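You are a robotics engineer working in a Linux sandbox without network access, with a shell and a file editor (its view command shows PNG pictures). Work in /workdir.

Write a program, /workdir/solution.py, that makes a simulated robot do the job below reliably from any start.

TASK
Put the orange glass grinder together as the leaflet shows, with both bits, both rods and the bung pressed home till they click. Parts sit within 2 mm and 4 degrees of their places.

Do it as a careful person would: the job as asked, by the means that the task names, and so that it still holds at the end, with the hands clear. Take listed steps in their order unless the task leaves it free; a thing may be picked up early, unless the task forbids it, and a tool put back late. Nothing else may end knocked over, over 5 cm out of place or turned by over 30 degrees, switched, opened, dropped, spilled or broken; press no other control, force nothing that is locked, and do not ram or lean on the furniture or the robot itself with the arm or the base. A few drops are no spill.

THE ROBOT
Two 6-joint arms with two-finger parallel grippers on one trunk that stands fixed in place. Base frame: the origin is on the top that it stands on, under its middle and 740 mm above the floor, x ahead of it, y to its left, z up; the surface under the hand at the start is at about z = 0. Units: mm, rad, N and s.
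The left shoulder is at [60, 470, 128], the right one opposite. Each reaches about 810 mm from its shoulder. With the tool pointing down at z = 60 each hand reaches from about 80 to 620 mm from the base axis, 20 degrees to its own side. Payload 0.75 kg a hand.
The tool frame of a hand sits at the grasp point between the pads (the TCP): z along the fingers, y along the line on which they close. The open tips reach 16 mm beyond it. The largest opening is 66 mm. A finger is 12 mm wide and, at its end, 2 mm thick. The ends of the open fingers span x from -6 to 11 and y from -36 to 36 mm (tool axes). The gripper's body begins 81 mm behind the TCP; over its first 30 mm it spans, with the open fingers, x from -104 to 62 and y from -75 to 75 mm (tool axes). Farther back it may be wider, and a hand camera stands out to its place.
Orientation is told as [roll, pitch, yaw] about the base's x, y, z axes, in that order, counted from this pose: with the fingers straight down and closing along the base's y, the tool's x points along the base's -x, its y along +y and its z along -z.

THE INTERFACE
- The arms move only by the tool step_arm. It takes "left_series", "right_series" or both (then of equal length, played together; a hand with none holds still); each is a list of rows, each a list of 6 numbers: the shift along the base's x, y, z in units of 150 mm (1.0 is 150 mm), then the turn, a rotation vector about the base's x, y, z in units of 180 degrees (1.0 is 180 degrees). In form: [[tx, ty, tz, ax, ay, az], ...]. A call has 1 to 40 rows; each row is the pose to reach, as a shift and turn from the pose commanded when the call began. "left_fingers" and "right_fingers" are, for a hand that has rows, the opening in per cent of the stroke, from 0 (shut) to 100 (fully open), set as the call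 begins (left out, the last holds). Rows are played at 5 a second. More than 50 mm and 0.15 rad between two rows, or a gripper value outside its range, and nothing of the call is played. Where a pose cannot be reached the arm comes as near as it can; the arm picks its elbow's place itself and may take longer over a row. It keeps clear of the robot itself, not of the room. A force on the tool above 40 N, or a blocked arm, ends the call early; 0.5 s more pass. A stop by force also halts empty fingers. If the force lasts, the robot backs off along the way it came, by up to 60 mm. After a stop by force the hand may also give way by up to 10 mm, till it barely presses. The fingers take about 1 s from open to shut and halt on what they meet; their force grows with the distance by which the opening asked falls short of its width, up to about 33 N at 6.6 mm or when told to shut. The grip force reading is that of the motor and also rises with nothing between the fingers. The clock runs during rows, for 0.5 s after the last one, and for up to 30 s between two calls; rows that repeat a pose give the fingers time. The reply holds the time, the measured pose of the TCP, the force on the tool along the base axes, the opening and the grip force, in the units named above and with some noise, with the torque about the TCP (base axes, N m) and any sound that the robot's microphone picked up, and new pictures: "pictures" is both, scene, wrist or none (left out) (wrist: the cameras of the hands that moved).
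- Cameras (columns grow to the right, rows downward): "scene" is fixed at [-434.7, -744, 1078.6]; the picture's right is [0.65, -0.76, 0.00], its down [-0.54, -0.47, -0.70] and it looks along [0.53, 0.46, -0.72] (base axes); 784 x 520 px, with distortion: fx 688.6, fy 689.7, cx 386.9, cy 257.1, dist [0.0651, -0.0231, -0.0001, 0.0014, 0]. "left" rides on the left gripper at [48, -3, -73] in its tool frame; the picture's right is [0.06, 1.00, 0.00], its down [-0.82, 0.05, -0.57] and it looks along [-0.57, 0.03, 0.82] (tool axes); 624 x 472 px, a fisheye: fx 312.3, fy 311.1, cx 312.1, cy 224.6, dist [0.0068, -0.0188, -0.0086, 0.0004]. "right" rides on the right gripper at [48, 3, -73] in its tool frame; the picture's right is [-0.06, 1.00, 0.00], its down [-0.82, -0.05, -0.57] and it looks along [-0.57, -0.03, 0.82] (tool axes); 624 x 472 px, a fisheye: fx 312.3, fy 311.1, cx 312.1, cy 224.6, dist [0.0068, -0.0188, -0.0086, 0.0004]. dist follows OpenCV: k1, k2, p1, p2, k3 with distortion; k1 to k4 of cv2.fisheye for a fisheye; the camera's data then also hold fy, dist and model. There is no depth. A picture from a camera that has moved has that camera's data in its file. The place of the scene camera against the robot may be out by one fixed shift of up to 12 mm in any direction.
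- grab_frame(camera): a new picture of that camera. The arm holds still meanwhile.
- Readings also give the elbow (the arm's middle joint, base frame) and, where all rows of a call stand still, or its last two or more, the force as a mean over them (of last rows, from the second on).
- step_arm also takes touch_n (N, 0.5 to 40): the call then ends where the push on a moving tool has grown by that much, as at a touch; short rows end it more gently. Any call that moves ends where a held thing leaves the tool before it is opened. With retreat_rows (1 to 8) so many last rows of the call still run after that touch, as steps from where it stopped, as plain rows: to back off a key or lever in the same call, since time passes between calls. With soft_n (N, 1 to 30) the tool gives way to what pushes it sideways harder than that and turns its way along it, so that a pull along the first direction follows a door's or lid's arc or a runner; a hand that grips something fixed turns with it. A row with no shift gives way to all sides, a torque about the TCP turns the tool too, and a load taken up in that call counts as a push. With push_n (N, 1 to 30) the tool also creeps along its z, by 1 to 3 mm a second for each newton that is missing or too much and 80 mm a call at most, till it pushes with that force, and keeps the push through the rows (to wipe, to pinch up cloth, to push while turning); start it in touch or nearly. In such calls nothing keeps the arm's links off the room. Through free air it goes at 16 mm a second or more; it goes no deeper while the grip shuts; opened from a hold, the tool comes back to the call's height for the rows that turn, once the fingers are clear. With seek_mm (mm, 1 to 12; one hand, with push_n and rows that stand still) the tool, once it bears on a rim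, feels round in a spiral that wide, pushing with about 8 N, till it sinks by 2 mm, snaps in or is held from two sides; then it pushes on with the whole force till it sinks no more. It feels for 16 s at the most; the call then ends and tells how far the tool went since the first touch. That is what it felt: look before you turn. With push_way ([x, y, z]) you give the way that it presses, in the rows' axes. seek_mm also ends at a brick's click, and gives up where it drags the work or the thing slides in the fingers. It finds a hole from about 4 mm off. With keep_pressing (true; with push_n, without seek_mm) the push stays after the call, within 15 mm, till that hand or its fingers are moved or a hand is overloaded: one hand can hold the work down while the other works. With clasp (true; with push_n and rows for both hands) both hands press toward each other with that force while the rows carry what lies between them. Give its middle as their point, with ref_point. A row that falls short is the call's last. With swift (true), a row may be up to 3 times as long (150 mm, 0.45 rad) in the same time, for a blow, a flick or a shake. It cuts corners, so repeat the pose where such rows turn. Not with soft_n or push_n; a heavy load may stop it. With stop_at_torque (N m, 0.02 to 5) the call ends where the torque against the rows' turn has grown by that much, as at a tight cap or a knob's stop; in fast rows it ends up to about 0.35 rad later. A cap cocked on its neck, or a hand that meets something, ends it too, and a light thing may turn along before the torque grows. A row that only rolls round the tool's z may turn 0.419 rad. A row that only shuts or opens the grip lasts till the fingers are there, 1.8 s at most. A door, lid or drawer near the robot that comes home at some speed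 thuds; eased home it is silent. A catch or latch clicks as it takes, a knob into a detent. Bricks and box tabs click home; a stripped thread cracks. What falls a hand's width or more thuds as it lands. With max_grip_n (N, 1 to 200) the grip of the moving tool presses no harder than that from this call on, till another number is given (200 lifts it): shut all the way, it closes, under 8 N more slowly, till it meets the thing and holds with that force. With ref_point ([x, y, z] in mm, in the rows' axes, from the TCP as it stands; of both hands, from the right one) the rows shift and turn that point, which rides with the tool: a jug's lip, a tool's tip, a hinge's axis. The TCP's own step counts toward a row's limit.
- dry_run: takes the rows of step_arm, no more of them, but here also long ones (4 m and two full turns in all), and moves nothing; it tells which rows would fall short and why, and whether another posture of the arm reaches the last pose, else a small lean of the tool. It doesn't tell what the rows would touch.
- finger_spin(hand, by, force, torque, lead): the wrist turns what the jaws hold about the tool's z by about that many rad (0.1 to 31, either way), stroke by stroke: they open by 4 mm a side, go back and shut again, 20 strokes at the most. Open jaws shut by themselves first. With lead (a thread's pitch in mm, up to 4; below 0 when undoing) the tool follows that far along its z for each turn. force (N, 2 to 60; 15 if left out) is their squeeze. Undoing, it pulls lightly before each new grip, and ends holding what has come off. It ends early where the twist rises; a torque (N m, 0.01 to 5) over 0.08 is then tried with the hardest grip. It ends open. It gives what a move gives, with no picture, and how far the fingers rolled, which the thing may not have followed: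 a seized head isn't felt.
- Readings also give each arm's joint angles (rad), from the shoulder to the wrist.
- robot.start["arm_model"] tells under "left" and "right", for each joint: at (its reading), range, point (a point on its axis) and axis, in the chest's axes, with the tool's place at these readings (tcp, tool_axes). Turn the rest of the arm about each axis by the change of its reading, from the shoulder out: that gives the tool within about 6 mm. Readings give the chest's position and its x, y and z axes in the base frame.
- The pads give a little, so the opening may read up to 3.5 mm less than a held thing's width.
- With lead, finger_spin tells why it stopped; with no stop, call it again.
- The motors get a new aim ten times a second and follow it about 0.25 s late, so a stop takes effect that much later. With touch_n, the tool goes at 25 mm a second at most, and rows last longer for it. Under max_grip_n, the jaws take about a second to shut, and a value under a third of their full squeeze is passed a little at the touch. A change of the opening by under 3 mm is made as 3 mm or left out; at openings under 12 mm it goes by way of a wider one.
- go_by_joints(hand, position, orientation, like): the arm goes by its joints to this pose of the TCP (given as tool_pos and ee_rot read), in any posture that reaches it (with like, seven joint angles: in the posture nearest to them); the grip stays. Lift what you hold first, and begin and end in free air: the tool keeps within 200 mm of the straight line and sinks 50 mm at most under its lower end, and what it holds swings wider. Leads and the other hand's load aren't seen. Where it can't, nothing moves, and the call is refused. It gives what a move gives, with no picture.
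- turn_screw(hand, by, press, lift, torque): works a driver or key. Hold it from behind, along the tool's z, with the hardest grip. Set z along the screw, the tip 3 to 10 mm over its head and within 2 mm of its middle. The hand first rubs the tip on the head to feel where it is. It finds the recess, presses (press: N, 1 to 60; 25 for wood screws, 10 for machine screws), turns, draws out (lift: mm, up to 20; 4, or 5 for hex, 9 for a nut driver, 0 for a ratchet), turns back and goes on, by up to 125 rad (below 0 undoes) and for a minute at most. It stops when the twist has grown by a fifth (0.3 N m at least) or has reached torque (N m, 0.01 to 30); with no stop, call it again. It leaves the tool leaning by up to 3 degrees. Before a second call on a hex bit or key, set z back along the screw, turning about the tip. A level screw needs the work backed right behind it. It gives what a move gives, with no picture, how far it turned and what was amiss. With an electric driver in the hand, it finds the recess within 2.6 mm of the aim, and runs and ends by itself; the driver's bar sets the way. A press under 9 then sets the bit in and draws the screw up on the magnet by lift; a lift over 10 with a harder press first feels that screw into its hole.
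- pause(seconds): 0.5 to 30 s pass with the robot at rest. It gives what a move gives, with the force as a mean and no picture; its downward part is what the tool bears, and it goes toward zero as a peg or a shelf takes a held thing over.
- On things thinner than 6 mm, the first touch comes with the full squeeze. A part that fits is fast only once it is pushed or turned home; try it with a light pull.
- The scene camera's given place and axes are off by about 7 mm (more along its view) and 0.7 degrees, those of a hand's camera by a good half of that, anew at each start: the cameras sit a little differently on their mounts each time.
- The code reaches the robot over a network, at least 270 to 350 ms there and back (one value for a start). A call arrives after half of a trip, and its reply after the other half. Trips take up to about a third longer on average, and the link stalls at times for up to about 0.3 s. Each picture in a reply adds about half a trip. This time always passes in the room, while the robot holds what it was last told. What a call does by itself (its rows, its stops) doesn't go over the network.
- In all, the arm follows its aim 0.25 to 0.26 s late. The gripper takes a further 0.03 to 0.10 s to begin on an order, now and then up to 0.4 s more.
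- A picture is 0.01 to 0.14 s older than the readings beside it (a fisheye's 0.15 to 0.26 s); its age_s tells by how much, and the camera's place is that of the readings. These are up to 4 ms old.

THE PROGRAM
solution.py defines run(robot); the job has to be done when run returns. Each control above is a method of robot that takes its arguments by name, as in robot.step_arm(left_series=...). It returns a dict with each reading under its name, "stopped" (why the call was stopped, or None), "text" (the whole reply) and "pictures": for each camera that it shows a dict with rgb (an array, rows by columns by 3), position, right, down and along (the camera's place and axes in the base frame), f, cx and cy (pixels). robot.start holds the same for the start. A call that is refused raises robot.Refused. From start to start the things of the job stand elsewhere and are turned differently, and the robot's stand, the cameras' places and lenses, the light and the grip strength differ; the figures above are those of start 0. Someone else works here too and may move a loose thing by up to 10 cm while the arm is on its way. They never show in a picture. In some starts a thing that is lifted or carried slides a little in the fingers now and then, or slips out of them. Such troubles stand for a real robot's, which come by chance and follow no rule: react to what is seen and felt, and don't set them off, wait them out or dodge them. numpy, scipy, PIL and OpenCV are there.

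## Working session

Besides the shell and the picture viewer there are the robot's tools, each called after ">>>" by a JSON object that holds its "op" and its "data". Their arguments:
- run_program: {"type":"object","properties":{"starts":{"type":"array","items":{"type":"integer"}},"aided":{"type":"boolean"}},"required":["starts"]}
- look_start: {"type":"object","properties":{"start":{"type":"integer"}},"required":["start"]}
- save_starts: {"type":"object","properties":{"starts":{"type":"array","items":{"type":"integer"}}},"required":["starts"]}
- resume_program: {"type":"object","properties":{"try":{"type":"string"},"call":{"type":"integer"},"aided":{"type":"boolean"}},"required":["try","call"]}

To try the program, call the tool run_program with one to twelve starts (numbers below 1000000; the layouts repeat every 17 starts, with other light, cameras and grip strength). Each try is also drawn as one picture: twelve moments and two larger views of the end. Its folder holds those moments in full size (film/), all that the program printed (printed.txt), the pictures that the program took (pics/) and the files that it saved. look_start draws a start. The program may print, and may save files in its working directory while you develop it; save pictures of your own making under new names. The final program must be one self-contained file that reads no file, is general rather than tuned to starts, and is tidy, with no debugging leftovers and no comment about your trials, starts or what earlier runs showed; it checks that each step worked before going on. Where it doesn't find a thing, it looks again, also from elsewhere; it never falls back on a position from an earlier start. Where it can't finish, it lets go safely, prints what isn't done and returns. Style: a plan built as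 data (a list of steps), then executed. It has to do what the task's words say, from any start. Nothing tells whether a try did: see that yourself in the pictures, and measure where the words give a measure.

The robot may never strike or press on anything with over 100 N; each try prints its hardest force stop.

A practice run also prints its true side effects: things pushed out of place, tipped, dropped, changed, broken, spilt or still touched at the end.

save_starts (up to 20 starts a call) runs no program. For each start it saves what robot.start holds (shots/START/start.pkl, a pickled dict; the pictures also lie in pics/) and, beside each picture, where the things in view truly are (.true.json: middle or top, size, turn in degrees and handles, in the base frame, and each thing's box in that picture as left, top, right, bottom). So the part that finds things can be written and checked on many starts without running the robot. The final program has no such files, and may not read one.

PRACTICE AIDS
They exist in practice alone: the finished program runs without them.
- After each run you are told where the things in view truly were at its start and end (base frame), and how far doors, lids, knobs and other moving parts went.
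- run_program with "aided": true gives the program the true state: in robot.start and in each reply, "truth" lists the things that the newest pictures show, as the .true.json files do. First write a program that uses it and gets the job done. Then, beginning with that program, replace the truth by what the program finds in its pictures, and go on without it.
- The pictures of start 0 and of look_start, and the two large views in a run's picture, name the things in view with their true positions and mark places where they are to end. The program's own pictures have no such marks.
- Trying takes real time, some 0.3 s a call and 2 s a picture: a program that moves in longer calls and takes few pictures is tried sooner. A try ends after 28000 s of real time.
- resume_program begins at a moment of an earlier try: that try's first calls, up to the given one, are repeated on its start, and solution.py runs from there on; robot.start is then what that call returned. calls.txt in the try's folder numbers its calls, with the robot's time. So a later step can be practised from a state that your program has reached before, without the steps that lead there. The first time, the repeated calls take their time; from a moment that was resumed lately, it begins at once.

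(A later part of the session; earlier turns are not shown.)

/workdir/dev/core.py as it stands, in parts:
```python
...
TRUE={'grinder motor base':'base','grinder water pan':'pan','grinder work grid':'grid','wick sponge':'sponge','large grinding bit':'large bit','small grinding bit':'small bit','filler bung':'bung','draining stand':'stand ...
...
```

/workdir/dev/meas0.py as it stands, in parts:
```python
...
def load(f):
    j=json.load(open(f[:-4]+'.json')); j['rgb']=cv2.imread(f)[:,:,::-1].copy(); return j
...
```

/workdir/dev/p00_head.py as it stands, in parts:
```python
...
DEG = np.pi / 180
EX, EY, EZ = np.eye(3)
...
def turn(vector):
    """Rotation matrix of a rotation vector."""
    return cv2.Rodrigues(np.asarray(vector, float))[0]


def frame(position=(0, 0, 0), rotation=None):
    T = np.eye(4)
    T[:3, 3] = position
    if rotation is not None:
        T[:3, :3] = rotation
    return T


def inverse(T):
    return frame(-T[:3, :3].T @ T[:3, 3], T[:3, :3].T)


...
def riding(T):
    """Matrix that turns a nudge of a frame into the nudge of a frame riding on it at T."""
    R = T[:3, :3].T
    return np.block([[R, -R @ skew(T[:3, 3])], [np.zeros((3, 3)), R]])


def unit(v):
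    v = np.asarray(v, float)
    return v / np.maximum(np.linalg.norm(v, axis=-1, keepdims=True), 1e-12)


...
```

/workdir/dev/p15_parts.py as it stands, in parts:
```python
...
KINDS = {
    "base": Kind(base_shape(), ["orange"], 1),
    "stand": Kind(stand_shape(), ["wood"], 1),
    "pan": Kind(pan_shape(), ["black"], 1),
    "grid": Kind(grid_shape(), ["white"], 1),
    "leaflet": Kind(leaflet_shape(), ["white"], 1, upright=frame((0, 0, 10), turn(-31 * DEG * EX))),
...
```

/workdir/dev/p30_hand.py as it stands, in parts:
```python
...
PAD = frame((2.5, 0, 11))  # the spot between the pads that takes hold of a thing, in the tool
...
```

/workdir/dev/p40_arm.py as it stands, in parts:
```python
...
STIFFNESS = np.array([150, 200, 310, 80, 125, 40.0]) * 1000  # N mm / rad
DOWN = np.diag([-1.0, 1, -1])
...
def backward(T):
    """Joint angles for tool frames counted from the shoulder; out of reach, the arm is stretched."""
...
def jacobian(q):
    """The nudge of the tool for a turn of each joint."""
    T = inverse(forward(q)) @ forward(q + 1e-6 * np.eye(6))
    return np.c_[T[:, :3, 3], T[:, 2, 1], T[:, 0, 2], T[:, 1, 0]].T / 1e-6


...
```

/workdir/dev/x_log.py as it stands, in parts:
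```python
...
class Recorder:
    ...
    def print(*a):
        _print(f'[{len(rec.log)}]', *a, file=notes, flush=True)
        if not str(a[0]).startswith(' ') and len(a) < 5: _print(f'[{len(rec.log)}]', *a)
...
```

```bash
cd /workdir/dev; export OMP_NUM_THREADS=1; grep -v "only" ../runs/028_start10/notes.txt | cut -c1-110 | awk -F'[][]' '($2>=425 && $2<470)'; cat > lt.py <<'E'
"""lt.py RUN FIRST LAST THING : believed against true pose on the base, with the hand"""
from core import *
import sys
L=pickle.load(open(f'/workdir/runs/{sys.argv[1]}/log.pkl','rb')); a,b=int(sys.argv[2]),int(sys.argv[3]); n=sys.argv[4]
for v in L['views']:
    if a<=v['call']<=b and v['notes']:
        r=L['log'][v['call']-1][2]; tr={TRUE.get(t['name'],t['name']):t for t in r.get('truth',[])}
        W=v['notes'][-1]['where']; h=v['hand']
        if n in tr and 'base' in tr:
            T=inverse(W['base'])@W[n]; t,bs=tr[n],tr['base']; H=inverse(W['base'])@W[h]
            d=turn(-EZ*bs['yaw']*DEG)@(np.array(t['centre'])-bs['centre'])+KINDS['base'].middle
            ax=(inverse(W[h])@W[n])[:3,2]; sc=[f"{x['score']:.2f}{'' if x['ok'] else '!'}" for x in v['notes'] if x['name']==n]
            print(v['call'],'foot',T[:3,3].round(1),'lean',(T[:2,2]/DEG).round(1),'true',d.round(0),t.get('tilt'),'| swivel',round(np.degrees(np.arctan2(ax[0],-ax[2])),1),round(np.degrees(ax[1]),1),'pad',(inverse(W[n])@W[h]@PAD)[:3,3].round(1),'hx',H[:2,0].round(1),*sc[-1:])
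E
python lt.py 028_start10 440 680 "small bit"
```

```text
[428]    after True [0.27 0.47 0.87]
[430] small bit right -0.09 tilt -7 at [ 0.  0. 10.] False
[436]    close right [19.8   2.58  1.18  0.38]
[445]    grasp [ 0.3  -0.38  0.6 ]
[455]    close small bit [18.67  1.88  1.98  0.41]
[461]    rim 8.2 [0.05 1.74 0.22]
[468]    circle 1.5 1 [0.4 6.2 9.3] [-2.7 -2.3  7.5]  
443 foot [ 172.  -178.7    0.4] lean [-0. -0.] true [ 171. -179.   17.] 0 | swivel -6.9 -0.1 pad [ 0.4  0.1 11.4] hx [-0.6 -0.8] 0.56
448 foot [ 170.2 -181.9   56.1] lean [-0.1 -0.1] true [ 168. -181.   71.] 0 | swivel -6.4 0.1 pad [0.2 0.1 9.1] hx [-0.6 -0.8] 0.64
450 foot [ -0.3   5.3 168.1] lean [0.4 0.2] true [ -1.   6. 183.] 1 | swivel -6.4 0.0 pad [0.2 0.  9.2] hx [-0. -1.] 0.59
451 foot [ -0.4   5.4 168.2] lean [0.4 0.2] true [ -1.   7. 183.] 1 | swivel -6.3 -0.0 pad [ 0.2 -0.   9.2] hx [-0. -1.] 0.59
453 foot [  0.5   6.4 154.2] lean [-0.2 -0.1] true [ -1.   7. 169.] 1 | swivel -6.3 -0.0 pad [0.2 0.  9.2] hx [ 0. -1.] 0.53
455 foot [ -0.7   6.7 137.5] lean [ 0.  -0.4] true [ -1.   8. 153.] 1 | swivel -6.2 0.0 pad [0.2 0.  9.1] hx [ 0. -1.] 0.53
460 foot [ -0.8   4.3 129.3] lean [-0.   0.1] true [ -1.   5. 144.] 1 | swivel -6.2 0.0 pad [0.2 0.  9.1] hx [ 0. -1.] 0.55
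466 foot [ -0.    4.6 123.4] lean [-0.1  9. ] true [ -1.   7. 138.] 10 | swivel -15.8 0.1 pad [0.3 0.1 9.1] hx [ 0. -1.] 0.56
468 foot [ -0.    4.6 122.5] lean [0.1 9.2] true [ -1.   8. 138.] 11 | swivel -16.1 0.0 pad [0.3 0.1 9.1] hx [ 0. -1.] 0.55
470 foot [ -0.1   4.3 122.5] lean [ 0.1 11.5] true [ -1.   8. 137.] 12 | swivel -18.5 -0.0 pad [0.5 0.2 8.9] hx [ 0. -1.] 0.57
472 foot [ -0.1   4.3 122.4] lean [ 0.3 11.5] true [ -1.   8. 137.] 12 | swivel -18.6 -0.2 pad [0.6 0.2 8.9] hx [-0. -1.] 0.55
475 foot [ -0.1   4.4 122.7] lean [ 0.2 11.5] true [ -1.   8. 138.] 12 | swivel -18.5 -0.2 pad [0.5 0.2 8.9] hx [-0. -1.] 0.54
477 foot [ -0.4   2.8 151.1] lean [ 0.6 11.6] true [ -1.   7. 166.] 12 | swivel -18.6 -0.2 pad [0.5 0.2 8.9] hx [-0. -1.] 0.56
479 foot [  0.9   8.1 146.3] lean [-0.  -0.7] true [  1.  10. 161.] 0 | swivel -18.4 -0.2 pad [0.6 0.2 8.9] hx [ 0.  -0.9] 0.60
481 foot [ -1.4   6.5 140.9] lean [ 0.1 -0.7] true [ -2.   8. 156.] 0 | swivel -18.3 -0.2 pad [0.6 0.2 8.9] hx [-0.  -0.9] 0.63
490 foot [  1.    5.  129.7] lean [ 0.1 -1.4] true [  1.   7. 145.] 0 | swivel -18.4 -0.2 pad [0.6 0.2 8.9] hx [-0.  -0.9] 0.58
497 foot [ -0.2   4.1 123.5] lean [-0.6  5.4] true [ -1.   7. 139.] 7 | swivel -26.1 0.3 pad [0.8 0.3 8.8] hx [ 0.  -0.9] 0.57
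499 foot [ -0.1   4.3 123.4] lean [-0.7  5.2] true [ -1.   7. 138.] 9 | swivel -26.1 0.5 pad [1.  0.4 8.7] hx [ 0.  -0.9] 0.53
501 foot [ -0.    3.5 123.4] lean [-0.8 12.5] true [ -1.   8. 138.] 13 | swivel -33.8 0.6 pad [1.4 0.7 8.6] hx [ 0.  -0.9] 0.60
503 foot [ -0.    3.6 123.3] lean [-0.7 12.3] true [ -1.   8. 138.] 13 | swivel -33.6 0.6 pad [1.4 0.7 8.6] hx [-0.  -0.9] 0.59
505 foot [ -0.    3.7 123.3] lean [-0.9 12.5] true [ -1.   8. 138.] 13 | swivel -33.8 0.6 pad [1.4 0.8 8.5] hx [-0.  -0.9] 0.58
507 foot [ -0.    3.6 123.4] lean [-1.  12.7] true [ -1.   8. 138.] 13 | swivel -33.9 0.7 pad [1.4 0.8 8.5] hx [-0.  -0.9] 0.61
509 foot [ -0.3   1.9 152.3] lean [-0.8 13.1] true [ -1.   7. 167.] 14 | swivel -34.0 0.6 pad [1.4 0.8 8.5] hx [-0.  -0.9] 0.65
511 foot [  0.8   6.  146. ] lean [0.  0.2] true [  0.   8. 161.] 1 | swivel -34.2 0.6 pad [1.5 0.8 8.5] hx [-0.  -0.8] 0.66
513 foot [ -1.5   4.7 135.1] lean [ 0.1 -0.1] true [ -1.   7. 150.] 0 | swivel -34.3 0.5 pad [1.6 0.9 8.4] hx [-0.  -0.8] 0.66
516 foot [ -0.9   5.2 129.5] lean [0.1 0.3] true [ -1.   7. 145.] 0 | swivel -34.5 0.5 pad [1.6 0.9 8.4] hx [-0.  -0.8] 0.57
525 foot [  0.1   3.2 124.3] lean [1.  0.9] true [  0.   5. 139.] 1 | swivel -34.7 0.4 pad [1.6 0.9 8.4] hx [-0.  -0.8] 0.58
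527 foot [  0.    3.  123.9] lean [1.1 4.9] true [ -1.   7. 139.] 7 | swivel -39.5 0.1 pad [2.4 1.3 8. ] hx [-0.  -0.8] 0.69
529 foot [ -0.    3.2 123.8] lean [1.2 5.4] true [ -1.   7. 138.] 8 | swivel -40.0 0.1 pad [2.4 1.3 8. ] hx [-0.  -0.8] 0.68
531 foot [  0.1   3.3 122.9] lean [ 1.2 11.4] true [  0.   9. 138.] 13 | swivel -46.0 -0.0 pad [2.3 1.3 8.4] hx [-0.  -0.8] 0.67
533 foot [  0.2   4.3 122.6] lean [ 1.  11.5] true [ -0.   9. 137.] 17 | swivel -46.6 0.1 pad [2.2 1.3 8.2] hx [-0.  -0.8] 0.66
535 foot [  0.3   4.2 122.7] lean [ 0.8 11.8] true [ -0.   9. 137.] 17 | swivel -47.0 0.2 pad [2.2 1.4 8.2] hx [-0.  -0.8] 0.67
539 foot [  0.4   7.3 173.3] lean [0.1 0.1] true [ -0.   9. 189.] 4 | swivel -47.3 0.1 pad [2.3 1.4 8.2] hx [ 0.2 -0.7] 0.69
540 foot [  0.4   7.1 173.2] lean [0.1 0.4] true [ -0.   9. 189.] 4 | swivel -47.5 0.1 pad [2.4 1.4 8.3] hx [ 0.2 -0.7] 0.70
542 foot [  0.7   5.4 155.5] lean [-0.2 -0.2] true [ -1.   7. 171.] 4 | swivel -47.7 0.0 pad [2.4 1.4 8.3] hx [ 0.2 -0.6] 0.69
544 foot [  0.1   6.3 136.8] lean [-0.2 -0. ] true [ -1.   8. 152.] 4 | swivel -48.0 -0.0 pad [2.5 1.4 8.3] hx [ 0.2 -0.6] 0.71
549 foot [ -0.6   4.7 128.7] lean [-0.2  0.6] true [ -1.   7. 144.] 4 | swivel -48.2 -0.1 pad [2.4 1.4 8.3] hx [ 0.2 -0.7] 0.67
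561 foot [  0.4   3.4 123.1] lean [-2.9  9.4] true [ -1.   7. 139.] 9 | swivel -58.3 -0.1 pad [2.9 1.6 9.1] hx [ 0.2 -0.6] 0.78
563 foot [ -0.    5.1 122.5] lean [-2.7  9.2] true [ -1.   9. 138.] 17 | swivel -58.2 0.1 pad [2.9 1.7 8.3] hx [ 0.2 -0.6] 0.63
565 foot [  0.1   4.8 122.1] lean [-2.6  9.2] true [ -1.   9. 138.] 16 | swivel -58.0 0.2 pad [3.  1.7 7.9] hx [ 0.2 -0.6] 0.70
568 foot [  0.1   5.1 122.3] lean [-2.9  8.7] true [ -1.   9. 138.] 17 | swivel -57.8 0.4 pad [3.  1.7 7.7] hx [ 0.2 -0.6] 0.68
570 foot [  0.7   4.1 149.9] lean [-3.   9.2] true [ -1.   8. 165.] 16 | swivel -57.7 0.4 pad [3.1 1.8 7.7] hx [ 0.2 -0.6] 0.72
572 foot [  0.5   6.4 149.2] lean [-0.1 -1. ] true [ -1.   8. 165.] 5 | swivel -57.7 0.5 pad [3.2 1.8 7.7] hx [ 0.1 -0.5] 0.70
574 foot [  1.1   6.6 136.3] lean [-0.2 -0.2] true [  0.   9. 152.] 6 | swivel -57.6 0.5 pad [3.2 1.9 7.7] hx [ 0.1 -0.5] 0.69
580 foot [  0.4   4.5 127. ] lean [-0.3  0.2] true [ -1.   7. 143.] 7 | swivel -57.6 0.5 pad [3.2 1.9 7.7] hx [ 0.1 -0.5] 0.64
587 foot [  0.2   4.9 123.1] lean [-2.4  9.2] true [ -1.   8. 139.] 11 | swivel -67.9 0.1 pad [2.7 1.6 8.5] hx [ 0.1 -0.5] 0.72
589 foot [  0.3   4.2 121.5] lean [-2.2  9.3] true [ -1.   8. 138.] 10 | swivel -68.1 0.1 pad [3.  1.8 8.4] hx [ 0.1 -0.5] 0.69
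592 foot [  0.3   4.2 121.5] lean [-2.7  9. ] true [ -1.   8. 138.] 10 | swivel -68.3 0.0 pad [3.1 1.8 8.3] hx [ 0.1 -0.5] 0.71
594 foot [ -0.7   2.7 150.9] lean [-2.6  9.2] true [ -2.   7. 167.] 10 | swivel -68.0 0.1 pad [3.2 1.9 8.3] hx [ 0.1 -0.5] 0.71
596 foot [  0.5   6.7 144.3] lean [-0.3 -0.5] true [  0.   9. 161.] 0 | swivel -67.7 0.1 pad [3.3 1.9 8.3] hx [ 0.1 -0.4] 0.75
598 foot [  1.7   5.1 136.5] lean [ 0.3 -0.5] true [  1.   7. 153.] 0 | swivel -67.5 0.1 pad [3.4 2.  8.4] hx [ 0.1 -0.4] 0.76
602 foot [ -0.6   4.7 130.4] lean [ 0.  -0.6] true [ -1.   6. 147.] 0 | swivel -67.3 0.1 pad [3.5 2.  8.4] hx [ 0.1 -0.4] 0.76
607 foot [  0.2   5.7 125.6] lean [-1.   2.5] true [ -1.   7. 142.] 2 | swivel -71.6 0.1 pad [3.2 1.9 8.4] hx [ 0.1 -0.3] 0.72
609 foot [  0.4   4.1 122.2] lean [-0.5  2.9] true [ -0.   6. 139.] 2 | swivel -71.4 0.2 pad [3.2 1.9 8.2] hx [ 0.1 -0.4] 0.70
612 foot [  0.4   4.4 122.3] lean [-0.9  2.6] true [ -1.   6. 139.] 3 | swivel -71.4 0.1 pad [3.1 1.9 8.1] hx [ 0.1 -0.3] 0.71
614 foot [  0.2   4.4 122.4] lean [-1.   2.6] true [ -0.   6. 139.] 3 | swivel -71.4 0.2 pad [3.  1.8 7.9] hx [ 0.1 -0.3] 0.73
616 foot [  0.3   4.4 121.8] lean [-0.2 -1.2] true [ -1.   5. 138.] 1 | swivel -67.5 0.4 pad [2.9 1.7 7.5] hx [ 0.1 -0.4] 0.73
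618 foot [  0.3   4.2 120. ] lean [-0.1 -0.2] true [ -1.   5. 137.] 1 | swivel -68.2 0.3 pad [3.2 1.9 7.4] hx [ 0.1 -0.4] 0.69
620 foot [  0.5   3.  116.4] lean [-1.6  6.3] true [ -0.   6. 133.] 5 | swivel -74.8 0.0 pad [4.  2.3 7.8] hx [ 0.1 -0.4] 0.81
622 foot [  0.6   2.8 116.3] lean [-1.8  7.4] true [ -0.   6. 133.] 6 | swivel -76.0 0.1 pad [4.4 2.5 8. ] hx [ 0.1 -0.4] 0.80
624 foot [  0.4   3.2 116.2] lean [-2.1  7.8] true [ -0.   6. 133.] 6 | swivel -76.4 -0.1 pad [4.9 2.8 7.7] hx [ 0.1 -0.4] 0.80
626 foot [  0.3   3.2 116.2] lean [-1.4  7.9] true [ -0.   6. 133.] 6 | swivel -76.5 -0.1 pad [5.4 3.1 7.4] hx [ 0.1 -0.4] 0.78
630 foot [  0.7   3.  117.4] lean [-1.   5.8] true [ -0.   6. 133.] 6 | swivel -73.8 -0.2 pad [ 0.4 -0.7 59.5] hx [ 0.1 -0.4] 0.58
632 foot [  0.5   2.1 118.6] lean [-0.8  6.8] true [ -0.   6. 133.] 6 | swivel -36.3 -1.5 pad [-34.  -27.5  58.4] hx [ 0.3 -0.8] 0.54
634 foot [ -0.6   3.3 117.9] lean [-0.8  5.7] true [ -0.   6. 133.] 6 | swivel -33.7 4.7 pad [-39.9   8.4  63.7] hx [-0.6 -0.7] 0.54
637 foot [ -0.2   3.9 117.3] lean [-0.9  5.4] true [ -0.   6. 133.] 6 | swivel -9.2 -0.6 pad [18.4  5.8 82.8] hx [-0.1  1. ] 0.57
639 foot [ -0.2   4.  117.4] lean [-1.   5.5] true [ -0.   6. 133.] 6 | swivel -15.5 0.2 pad [-5.3 -2.2 70.9] hx [-0.2  0.9] 0.65
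641 foot [ -0.2   4.  117.5] lean [-1.1  5.7] true [ -0.   6. 133.] 6 | swivel -14.7 0.0 pad [-3.9 -1.5 45.3] hx [-0.2  0.9] 0.57
643 foot [ -0.2   4.1 117.6] lean [-1.  6.] true [ -0.   6. 133.] 6 | swivel -14.6 0.2 pad [-0.9 -3.3 29.7] hx [-0.2  0.9] 0.59
650 foot [ -0.3   4.2 117.7] lean [-1.  6.] true [ -0.   6. 133.] 6 | swivel -14.0 -0.2 pad [ 0.3  0.8 10.7] hx [-0.2  0.9] 0.61
659 foot [ -0.3   4.6 117.7] lean [-1.2  6.5] true [ -0.   6. 133.] 6 | swivel -13.8 -0.3 pad [0.3 0.1 7. ] hx [-0.2  0.9] 0.63
661 foot [ -0.3   4.6 117.6] lean [-1.2  6.7] true [ -0.   6. 133.] 5 | swivel -13.7 -0.3 pad [0.3 0.1 6.9] hx [-0.2  0.9] 0.65
663 foot [ -0.3   4.6 117.5] lean [-1.3  6.8] true [ -0.   6. 133.] 4 | swivel -13.5 -0.3 pad [ 0.2 -0.   6.7] hx [-0.2  0.9] 0.58
665 foot [ -0.3   4.6 117.3] lean [-1.4  7. ] true [ -0.   6. 133.] 3 | swivel -13.3 -0.4 pad [ 0.2 -0.   6.4] hx [-0.2  0.9] 0.58
667 foot [ -0.3   4.7 117.2] lean [-1.4  6.8] true [  0.   5. 133.] 2 | swivel -13.5 -0.4 pad [ 0.2 -0.   6. ] hx [-0.2  0.9] 0.57
669 foot [ -0.2   4.8 117.4] lean [-1.4  6.9] true [  0.   5. 133.] 2 | swivel -13.6 -0.4 pad [ 0.1 -0.1  5.7] hx [-0.2  0.9] 0.57
671 foot [ -1.2   8.  119. ] lean [0.6 0.1] true [  0.   5. 133.] 2 | swivel -20.6 -0.0 pad [-2.2 -1.5  4. ] hx [-0.2  0.9] 0.64
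675 foot [ -0.7   6.5 119.8] lean [ 0.1 -0. ] true [  0.   5. 133.] 2 | swivel -20.3 -0.5 pad [ 0.5  0.8 59.8] hx [-0.2  0.9] 0.60
677 foot [ -1.7   4.7 119.4] lean [0.1 3.3] true [  0.   5. 133.] 2 | swivel -14.1 3.3 pad [-5.2 23.2 70.6] hx [-1.   0.2] 0.52
679 foot [ -2.    5.1 118. ] lean [0.1 2.2] true [  0.   5. 133.] 2 | swivel -44.5 1.5 pad [ 4.9 46.6 62.4] hx [-0.6  0.3] 0.59
```

```bash
cd /workdir/dev; export OMP_NUM_THREADS=1; cat p40_arm.py; ls ../runs | tail -50 | tr '\n' ' '
```

```text
# ------------------------------------------------------------------ the arms

UPPER_ARM, FOREARM, HAND = np.array([59.55, 0, 300.0]), 300.0, 199.75
TOOL_AXES = np.array([[0, 0, 1], [0, 1, 0], [-1, 0, 0.0]])
LOW = np.array([-3.05, -1.81, -1.33, -3.05, 0.0, -3.05])
HIGH = np.array([3.05, 1.22, 1.53, 3.05, 2.19, 3.05])
MM_PER_RAD = np.array([450, 500, 400, 200, 200, 100.0])
STIFFNESS = np.array([150, 200, 310, 80, 125, 40.0]) * 1000  # N mm / rad
DOWN = np.diag([-1.0, 1, -1])


def about(axis, angles):
    """Rotation matrices about the x, y or z axis (0, 1, 2) for an array of angles."""
    R = np.zeros(np.shape(angles) + (3, 3))
    i, j = (axis + 1) % 3, (axis + 2) % 3
    R[..., axis, axis] = 1
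    R[..., i, i] = R[..., j, j] = np.cos(angles)
    R[..., j, i] = np.sin(angles)
    R[..., i, j] = -np.sin(angles)
    return R


def links(q):
    """Elbow, wrist and tool frame, counted from the shoulder, for one or many sets of joint angles."""
    upper = about(2, q[..., 0]) @ about(1, q[..., 1])
    lower = upper @ about(1, q[..., 2])
    hand = lower @ about(0, q[..., 3]) @ about(1, q[..., 4]) @ about(0, q[..., 5])
    elbow = upper @ UPPER_ARM
    wrist = elbow + FOREARM * lower[..., 0]
    T = np.zeros(q.shape[:-1] + (4, 4))
    T[..., :3, :3], T[..., :3, 3], T[..., 3, 3] = hand @ TOOL_AXES, wrist + HAND * hand[..., 0], 1
    return elbow, wrist, T


def forward(q):
    return links(q)[2]


def backward(T):
    """Joint angles for tool frames counted from the shoulder; out of reach, the arm is stretched."""
    wrist = T[..., :3, 3] - HAND * T[..., :3, 2]
    far, upper = np.linalg.norm(wrist, axis=-1), np.linalg.norm(UPPER_ARM)
    rise = np.arcsin(wrist[..., 2] / far)
    at_shoulder = np.arccos(np.clip((upper ** 2 + far ** 2 - FOREARM ** 2) / (2 * upper * far), -1, 1))
    at_wrist = np.arccos(np.clip((FOREARM ** 2 + far ** 2 - upper ** 2) / (2 * FOREARM * far), -1, 1))
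    waist = np.arctan2(wrist[..., 1], wrist[..., 0])
    shoulder = np.arctan2(UPPER_ARM[2], UPPER_ARM[0]) - rise - at_shoulder
    R = about(1, rise - at_wrist) @ about(2, -waist) @ T[..., :3, :3] @ TOOL_AXES.T
    return np.stack([waist, shoulder, at_wrist - rise - shoulder, np.arctan2(R[..., 1, 0], -R[..., 2, 0]),
                     np.arccos(np.clip(R[..., 0, 0], -1, 1)), np.arctan2(R[..., 0, 1], R[..., 0, 2])], -1)


def jacobian(q):
    """The nudge of the tool for a turn of each joint."""
    T = inverse(forward(q)) @ forward(q + 1e-6 * np.eye(6))
    return np.c_[T[:, :3, 3], T[:, 2, 1], T[:, 0, 2], T[:, 1, 0]].T / 1e-6


def over(waist, reach, height, lean=0):
    """Joint angles with the tool at that reach and height, leaning outward by so many degrees."""
    return backward(frame(rotation=turn(EZ * waist * DEG)) @ frame((reach, 0, height - 128), turn(-EY * lean * DEG) @ DOWN))


def dead_band(q):
    """How far each joint sags from its aim, and by how much more the aim must lead it before it turns."""
    reach = np.hypot(*links(q)[1][:2])
    return np.array([0, 0.053 * reach, 6.5, 0, 0, 0]) * 1e-3, np.array([3, 6 + 0.032 * reach, 3, 3.5, 4.5, 3.5]) * 1e-3


class Arm:
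    """One arm in its own joint angles: where they are and what they are told."""

    WORTH_TURNING_BACK = np.array([1, 5, 3, 2, 2, 2]) * 1e-3

    def __init__(self, robot, name):
        self.robot, self.name = robot, name
        self.side = 1 if name == "left" else -1
        self.shoulder = frame(np.add(robot.start["arm_model"][name]["point"][1], robot.start["chest position"]))
        self.bias, self.heard = np.zeros(6), []
        self.read(robot.start)
        self.lose_aim()

    def read(self, reply):
        self.reply = reply
        rotation = Rotation.from_euler("xyz", reply[self.name + "_ee_rot"]).as_matrix() @ DOWN
        self.joints = backward(inverse(self.shoulder) @ frame(reply[self.name + "_tool_pos"], rotation))
        self.opening = reply[self.name + "_grip_width"]
        self.force = np.array(reply[self.name + "_force"])
        self.heard += re.findall("heard:(.*)", reply.get("text", ""))

    def lose_aim(self):
        """After the robot has moved the aim by itself, it can only be guessed."""
        self.aim, self.aim_known = self.joints - dead_band(self.joints)[0] + self.bias, False

    def regain_aim(self):
        """Sets an unknown aim outright to where the arm stands."""
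        if not self.aim_known:
            self.bias = np.zeros(6)
            self.lose_aim()
            T = self.shoulder @ forward(self.aim)
            try:
                self.read(self.robot.go_by_joints(hand=self.name, position=T[:3, 3].tolist(), like=list(self.reply[self.name + "_joint angles"]),
                                                  orientation=Rotation.from_matrix(T[:3, :3] @ DOWN).as_euler("xyz").tolist()))
                self.aim_known = True
            except self.robot.Refused:
                pass

    def lead(self, path):
        """Aims that take the joints along the path in spite of their friction, and which way each is driven last."""
        aims, anchor, aim, driven = [], self.joints, self.aim, np.zeros(6)
        for q in path:
            sag, play = dead_band(q)
            way = np.sign(q - anchor)
            back = way * (aim - anchor + sag - self.bias) < 0
            moved = np.abs(q - anchor) > np.where(back, self.WORTH_TURNING_BACK, 0.0007)
            aim = np.where(moved, q - sag + self.bias + way * play, aim)
            anchor, driven = np.where(moved, q, anchor), np.where(moved, way, driven)
            aims.append(aim)
        return np.array(aims), driven

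    def send(self, aims, opening=None, **options):
        """Plays the aims, with rows put in where they lie too far apart; tells why it stopped early."""
        rows = [self.aim]
        for aim in aims:
            d = offset(forward(rows[-1]), forward(aim))
            n = int(max(np.linalg.norm(d[:3]) / 46, np.linalg.norm(d[3:]) / 0.14)) + 1
            rows += list(np.linspace(rows[-1], aim, n + 1)[1:])
        rows = np.array(rows[1:])
        if opening is not None:
            options[self.name + "_fingers"] = float(np.clip(opening / 0.66, 0, 100))
        while len(rows):
            start, T = forward(self.aim), forward(rows[:40])
            turns = Rotation.from_matrix(T[:, :3, :3] @ start[:3, :3].T).as_rotvec()
            n = int(np.argmax(np.r_[np.linalg.norm(turns, axis=1), 4] > 2.9))
            series = np.c_[(T[:, :3, 3] - start[:3, 3]) / 150, turns / np.pi][:n]
            self.read(self.robot.step_arm(**{self.name + "_series": series.tolist()}, **options))
            self.aim, rows = rows[n - 1], rows[n:]
            astray = "out of reach" in self.reply["text"] or np.abs(self.aim - self.joints).max() > 0.16
            if self.reply["stopped"] or astray:
                self.lose_aim()
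                return self.reply["stopped"] or ("the arm fell short of its way" if astray else None)
        return None

    def follow(self, path, **options):
        """Moves through free air along the path of joint angles, and learns from where the joints come to rest."""
        before = self.joints
        aims, driven = self.lead(path)
        stopped = self.send(np.vstack([aims, aims[-1], aims[-1]]), **options)
        if not stopped:
            sag, play = dead_band(self.joints)
            miss = self.aim - self.joints + sag - driven * play - self.bias
            turned = (driven != 0) & (np.abs(self.joints - before) > 0.004)
            stuck = (driven != 0) & (miss * driven > 0)
            self.bias += np.where(turned | stuck, [0.4, 0.8, 0.6, 0.4, 0.4, 0.4] * miss, 0)
        return stopped
013_start2 014_start0 014_start2 015_start0 015_start2 016_start0 016_start2 016_start4 017_start1 017_start2 017_start3 017_start4 017_start5 017_start6 018_start1 018_start2 018_start3 018_start6 019_start15 019_start2 019_start6 020_start0 020_start1 020_start3 020_start4 020_start5 020_start7 020_start8 021_start10 021_start11 021_start12 021_start13 021_start14 021_start16 021_start9 022_start9 023_start9 024_start10 024_start13 024_start14 024_start16 024_start4 024_start9 025_start10 026_start9 027_start9 028_start10 028_start14 028_start16 028_start9 
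```

```bash
cd /workdir/dev; export OMP_NUM_THREADS=1; cat > an_sw.py <<'E'
"""an_sw.py RUNPREFIX... : lean of the small bit at first contact against the arm's compliance"""
from core import *
import glob,sys
for d in sorted(sum((glob.glob(f'/workdir/runs/{p}*') for p in sys.argv[1:]),[])):
    try: L=pickle.load(open(d+'/log.pkl','rb'))
    except Exception: continue
    prev=None; out=[]
    for v in L['views']:
        if v['held']!='small bit' or not v['notes']: continue
        W=v['notes'][-1]['where']; h=v['hand']; r=L['log'][v['call']-1][2]
        T=inverse(W['base'])@W['small bit']; ht=T[2,3]-116.3
        if np.hypot(T[0,3],T[1,3]-5)>6: continue
        ax=(inverse(W[h])@W['small bit'])[:3,2]; sw=np.degrees(np.arctan2(ax[0],-ax[2]))
        tr=[t['tilt'] for t in r.get('truth',[]) if 'small' in t['name']]
        if prev and prev[0]>9 and ht<9:
            sh=frame(np.add(L['start']['arm_model'][h]['point'][1],L['start']['chest position']))
            R=Rotation.from_euler('xyz',r[h+'_ee_rot']).as_matrix()@DOWN
            q=backward(inverse(sh)@frame(r[h+'_tool_pos'],R))
            J=np.kron(np.eye(2),R)@riding(PAD)@jacobian(q); C=J@np.diag(1/STIFFNESS)@J.T
            x=unit(R[:,0]*(1,1,0)); y=np.cross(EZ,x)
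            rad=unit((np.array(r[h+'_tool_pos'])-sh[:3,3])*(1,1,0))
            print(d[14:],v['call'],h[0],'h %.1f tool tilt %.0f swivel %.1f true %s | Cxz/Czz %.2f Cyz/Czz %.2f kx %.2f kz %.2f x.rad %.2f pad %.1f Fz %.0f'%(ht,prev[1],sw-prev[1],tr,x@C[:3,2]/C[2,2],y@C[:3,2]/C[2,2],1/(x@C[:3,:3]@x),1/C[2,2],x@rad,(inverse(W['small bit'])@W[h]@PAD)[2,3],r[h+'_force'][2]))
        prev=(ht,sw)
E
python an_sw.py 019 020 021 024 028
```

```text
Traceback (most recent call last):
  File "/workdir/dev/an_sw.py", line 17, in <module>
    R=Rotation.from_euler('xyz',r[h+'_ee_rot']).as_matrix()@DOWN
                                ~^^^^^^^^^^^^^
KeyError: 'right_ee_rot'
```

```bash
cd /workdir/dev; export OMP_NUM_THREADS=1; sed -i "s/            sh=frame/            r=[x[2] for x in L['log'][:v['call']] if h+'_ee_rot' in x[2]][-1]\n            sh=frame/" an_sw.py; python an_sw.py 019 020 021 024 028
```

```text
019_start15 420 r h 8.4 tool tilt -7 swivel -0.6 true [2] | Cxz/Czz -0.15 Cyz/Czz 0.07 kx 1.14 kz 0.60 x.rad -0.89 pad 10.9 Fz 1
020_start0 337 r h 7.3 tool tilt -7 swivel -3.2 true [5] | Cxz/Czz -0.14 Cyz/Czz -0.20 kx 0.76 kz 0.85 x.rad -0.59 pad 6.0 Fz -1
020_start0 377 r h 6.4 tool tilt -12 swivel -0.0 true [30] | Cxz/Czz -0.05 Cyz/Czz -0.25 kx 0.60 kz 0.86 x.rad -0.11 pad -0.1 Fz -2
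020_start0 449 l h 6.8 tool tilt -30 swivel 0.1 true [10] | Cxz/Czz -0.13 Cyz/Czz 0.06 kx 0.53 kz 0.44 x.rad -0.61 pad 8.3 Fz -4
020_start0 479 l h 6.8 tool tilt -47 swivel -10.5 true [15] | Cxz/Czz -0.13 Cyz/Czz 0.10 kx 0.55 kz 0.42 x.rad -0.57 pad 7.3 Fz 0
020_start0 504 l h 7.0 tool tilt -58 swivel 0.0 true [5] | Cxz/Czz -0.10 Cyz/Czz 0.10 kx 0.54 kz 0.42 x.rad -0.53 pad 7.3 Fz -0
020_start1 349 r h 8.7 tool tilt -7 swivel -4.0 true [14] | Cxz/Czz -0.15 Cyz/Czz 0.14 kx 0.73 kz 0.74 x.rad -0.64 pad 7.8 Fz -3
020_start3 338 r h 8.2 tool tilt -7 swivel -0.3 true [4] | Cxz/Czz -0.20 Cyz/Czz 0.03 kx 1.70 kz 0.69 x.rad -0.99 pad 7.1 Fz -0
020_start4 359 r h 8.0 tool tilt -7 swivel -0.1 true [2] | Cxz/Czz -0.14 Cyz/Czz -0.09 kx 0.78 kz 0.65 x.rad -0.74 pad 10.0 Fz 3
020_start5 377 r h 6.4 tool tilt -7 swivel -0.4 true [2] | Cxz/Czz -0.13 Cyz/Czz -0.18 kx 0.66 kz 0.82 x.rad -0.46 pad 9.4 Fz -4
020_start8 512 l h 7.8 tool tilt -14 swivel 0.1 true [1] | Cxz/Czz -0.13 Cyz/Czz 0.09 kx 0.63 kz 0.53 x.rad -0.68 pad 6.2 Fz 0
021_start10 393 r h 5.6 tool tilt -7 swivel 0.1 true [11] | Cxz/Czz -0.21 Cyz/Czz 0.01 kx 1.72 kz 0.68 x.rad -1.00 pad 7.0 Fz -5
021_start10 465 l h 7.4 tool tilt -14 swivel -0.3 true [3] | Cxz/Czz -0.13 Cyz/Czz -0.08 kx 0.66 kz 0.54 x.rad -0.70 pad 7.3 Fz -2
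021_start12 339 r h 7.8 tool tilt -7 swivel -0.3 true [2] | Cxz/Czz -0.06 Cyz/Czz -0.15 kx 0.48 kz 0.67 x.rad -0.18 pad 9.4 Fz 0
021_start14 562 r h 7.7 tool tilt -22 swivel -0.4 true [3] | Cxz/Czz -0.13 Cyz/Czz -0.10 kx 0.48 kz 0.52 x.rad -0.44 pad 8.6 Fz -4
021_start9 343 r h 7.2 tool tilt -7 swivel -3.9 true [6] | Cxz/Czz -0.10 Cyz/Czz -0.11 kx 0.64 kz 0.62 x.rad -0.64 pad 7.5 Fz -6
024_start10 775 r h 8.2 tool tilt -6 swivel -3.7 true [6] | Cxz/Czz -0.19 Cyz/Czz -0.04 kx 1.63 kz 0.69 x.rad -0.98 pad 7.8 Fz -0
024_start13 403 r h 5.6 tool tilt -14 swivel -0.2 true [5] | Cxz/Czz -0.11 Cyz/Czz -0.15 kx 0.50 kz 0.56 x.rad -0.46 pad 8.5 Fz -1
024_start16 421 r h 7.8 tool tilt 9 swivel 0.0 true [1] | Cxz/Czz 0.13 Cyz/Czz 0.18 kx 0.60 kz 0.74 x.rad 0.40 pad 8.4 Fz -1
024_start4 423 r h 7.8 tool tilt -7 swivel -0.4 true [2] | Cxz/Czz -0.11 Cyz/Czz -0.12 kx 0.59 kz 0.65 x.rad -0.53 pad 8.4 Fz -3
024_start9 357 r h 8.6 tool tilt -7 swivel -0.4 true [1] | Cxz/Czz -0.14 Cyz/Czz -0.10 kx 0.89 kz 0.61 x.rad -0.81 pad 9.5 Fz -3
028_start10 466 r h 7.1 tool tilt -6 swivel -9.6 true [10] | Cxz/Czz -0.19 Cyz/Czz 0.00 kx 1.74 kz 0.68 x.rad -1.00 pad 9.1 Fz 12
028_start10 497 r h 7.2 tool tilt -18 swivel -7.7 true [7] | Cxz/Czz -0.27 Cyz/Czz 0.01 kx 1.75 kz 0.63 x.rad -1.00 pad 8.8 Fz 10
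028_start10 525 r h 8.0 tool tilt -35 swivel -0.2 true [1] | Cxz/Czz -0.29 Cyz/Czz 0.03 kx 1.94 kz 0.58 x.rad -1.00 pad 8.4 Fz 10
028_start10 561 r h 6.8 tool tilt -48 swivel -10.1 true [9] | Cxz/Czz -0.22 Cyz/Czz 0.13 kx 2.32 kz 0.59 x.rad -0.94 pad 9.1 Fz 9
028_start10 587 r h 6.8 tool tilt -58 swivel -10.3 true [11] | Cxz/Czz -0.21 Cyz/Czz 0.06 kx 2.53 kz 0.58 x.rad -0.95 pad 8.5 Fz 9
028_start10 609 r h 5.9 tool tilt -72 swivel 0.2 true [2] | Cxz/Czz -0.21 Cyz/Czz 0.05 kx 2.63 kz 0.55 x.rad -0.95 pad 8.2 Fz 7
028_start14 527 r h 7.5 tool tilt -22 swivel -0.2 true [1] | Cxz/Czz -0.14 Cyz/Czz -0.09 kx 0.48 kz 0.52 x.rad -0.45 pad 7.6 Fz 11
028_start14 566 r h 8.9 tool tilt -35 swivel 0.0 true [3] | Cxz/Czz -0.14 Cyz/Czz -0.11 kx 0.49 kz 0.50 x.rad -0.43 pad 6.9 Fz 1
028_start16 451 r h 6.8 tool tilt 9 swivel -0.1 true [2] | Cxz/Czz 0.13 Cyz/Czz 0.17 kx 0.60 kz 0.74 x.rad 0.40 pad 10.2 Fz 13
028_start9 396 r h 7.7 tool tilt -7 swivel -0.2 true [2] | Cxz/Czz -0.10 Cyz/Czz -0.11 kx 0.64 kz 0.62 x.rad -0.64 pad 9.1 Fz 10
```

```bash
cd /workdir/dev; export OMP_NUM_THREADS=1; python lt.py 028_start16 236 296 bung | cut -c1-150; python sv.py 028_start16 251 264 1.2 c
```

```text
237 foot [ 33.5 -55.5  96.9] lean [-0.2  0.2] true [ 34. -56. 108.] 1 | swivel -15.4 0.4 pad [-0.4 -0.8 14.5] hx [ 0.9 -0.3] 0.72
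239 foot [ 33.6 -55.4  97. ] lean [-0.2  0.1] true [ 34. -56. 108.] 1 | swivel -15.4 0.4 pad [-0.4 -0.8 14.5] hx [ 0.9 -0.3] 0.75
241 foot [ 33.6 -55.5  96.6] lean [-0.2  0.2] true [ 35. -56. 108.] 1 | swivel -15.4 0.3 pad [-0.4 -0.8 14.5] hx [ 0.9 -0.3] 0.75
243 foot [ 33.7 -55.5  95.8] lean [-0.3  0.2] true [ 35. -56. 107.] 1 | swivel -15.4 0.4 pad [-0.4 -0.8 14.5] hx [ 0.9 -0.3] 0.76
245 foot [ 34.2 -55.6  91.8] lean [-0.8  0.3] true [ 36. -56. 103.] 1 | swivel -15.4 0.3 pad [-0.4 -0.8 14.5] hx [ 0.9 -0.3] 0.73
247 foot [ 33.6 -55.4  91. ] lean [-0.8  0.5] true [ 35. -56. 102.] 1 | swivel -15.7 0.3 pad [-0.5 -0.9 14.2] hx [ 0.9 -0.3] 0.74
249 foot [ 33.5 -55.3  90.9] lean [-0.9  0.5] true [ 35. -56. 102.] 0 | swivel -15.9 0.3 pad [-0.5 -0.9 14. ] hx [ 0.9 -0.3] 0.77
251 foot [ 33.5 -55.3  91. ] lean [-1.   0.5] true [ 35. -56. 102.] 0 | swivel -16.0 0.3 pad [-0.5 -0.9 13.9] hx [ 0.9 -0.3] 0.76
255 foot [ 35.  -53.8  91.9] lean [-1.2  0.5] true [ 36. -54. 102.] 0 | swivel -16.1 0.4 pad [-3.2 -0.5 57.4] hx [ 0.9 -0.3] 0.85
257 foot [ 36.3 -53.8  91.9] lean [-0.1  0.6] true [ 36. -54. 102.] 0 | swivel -1.0 0.1 pad [-10.6   5.3  77.7] hx [-0.3 -1. ] 0.79
260 foot [ 36.5 -53.5  91.9] lean [-0.5 -0.1] true [ 36. -54. 102.] 0 | swivel -0.6 -1.0 pad [ 3.3  3.4 81.6] hx [0.3 1. ] 0.83
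264 foot [ 36.4 -53.3  92.2] lean [ 0.2 -0.1] true [ 36. -54. 102.] 0 | swivel -14.8 -0.3 pad [-1.6 25.1 61.7] hx [-1.   0.1] 0.72
266 foot [ 35.1 -54.4  91.1] lean [-0.4 -0.3] true [ 36. -54. 102.] 0 | swivel -14.1 -0.3 pad [ 0.3  4.5 61.7] hx [-0.9 -0.2] 0.66
268 foot [ 34.8 -54.6  90.8] lean [-0.4 -0.2] true [ 36. -54. 102.] 0 | swivel -15.5 0.2 pad [ 0.1 -1.5 50.6] hx [-0.9 -0.2] 0.67
270 foot [ 34.6 -54.8  91. ] lean [-0.2 -0.1] true [ 36. -54. 102.] 0 | swivel -15.6 0.0 pad [-0.2 -1.3 37.7] hx [-0.9 -0.2] 0.70
278 foot [ 34.3 -54.9  91.1] lean [-0.  0.] true [ 36. -54. 102.] 0 | swivel -15.1 -0.0 pad [-0.1  0.4 17.2] hx [-0.9 -0.2] 0.69
281 foot [ 34.5 -54.6  91.1] lean [ 0.2 -0. ] true [ 36. -54. 102.] 0 | swivel -15.1 -0.0 pad [ 0.   0.4 16.5] hx [-0.9 -0.2] 0.61
283 foot [ 34.7 -54.5  90.9] lean [ 0.3 -0.4] true [ 36. -54. 102.] 0 | swivel -15.0 -0.0 pad [ 0.   0.4 16.4] hx [-0.9 -0.2] 0.60
285 foot [ 34.7 -54.5  91.1] lean [ 0.2 -0.5] true [ 36. -54. 102.] 0 | swivel -14.7 -0.3 pad [ 0.   0.5 14.2] hx [-0.9 -0.2] 0.59
287 foot [ 34.8 -54.4  91.1] lean [-0.2 -0.5] true [ 35. -54. 102.] 0 | swivel -14.1 -0.3 pad [ 0.   0.5 13.3] hx [-0.9 -0.2] 0.62
289 foot [ 34.5 -54.6  91.1] lean [ 0.1 -0.5] true [ 34. -55. 102.] 0 | swivel -14.2 -0.4 pad [ 0.   0.5 13.3] hx [-0.9 -0.2] 0.62
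291 foot [ 34.5 -54.7  91.3] lean [ 0.3 -0.3] true [ 35. -55. 102.] 0 | swivel -14.4 -0.3 pad [ 0.   0.5 13.2] hx [-0.9 -0.2] 0.61
295 foot [ 34.6 -55.2  91.4] lean [ 0.7 -0.5] true [ 35. -57. 103.] 0 | swivel -14.2 -0.6 pad [ 2.9  3.3 56.7] hx [-0.9 -0.3] 0.76
251 r base 0.50 0.56 s59 x1 | grid 0.78 0.82 s230 x3 | bung 0.76 0.86 s42 x1 |
255 r grid 0.86 0.85 s393 x20 | stand 0.82 0.99 s39 x4 | base!! 0.56 0.53 s79 x32 | base 0.57 0.53 s81 x2 | bung 0.85 0.98 s69 x9 |
257 r grid 0.85 0.83 s401 x35 | base!! 0.60 0.75 s113 x67 | base 0.61 0.74 s114 x4 | bung 0.79 0.90 s48 x4 |
260 r grid 0.86 0.79 s392 x51 | base!! 0.68 0.92 s77 x65 | base!! 0.68 0.92 s77 x65 | base 0.65 0.92 s77 x4 | bung 0.83 0.86 s48 x1 |
264 l grid!! 0.39 0.66 s150 x42 | bung 0.72 0.95 s46 x17 |
```

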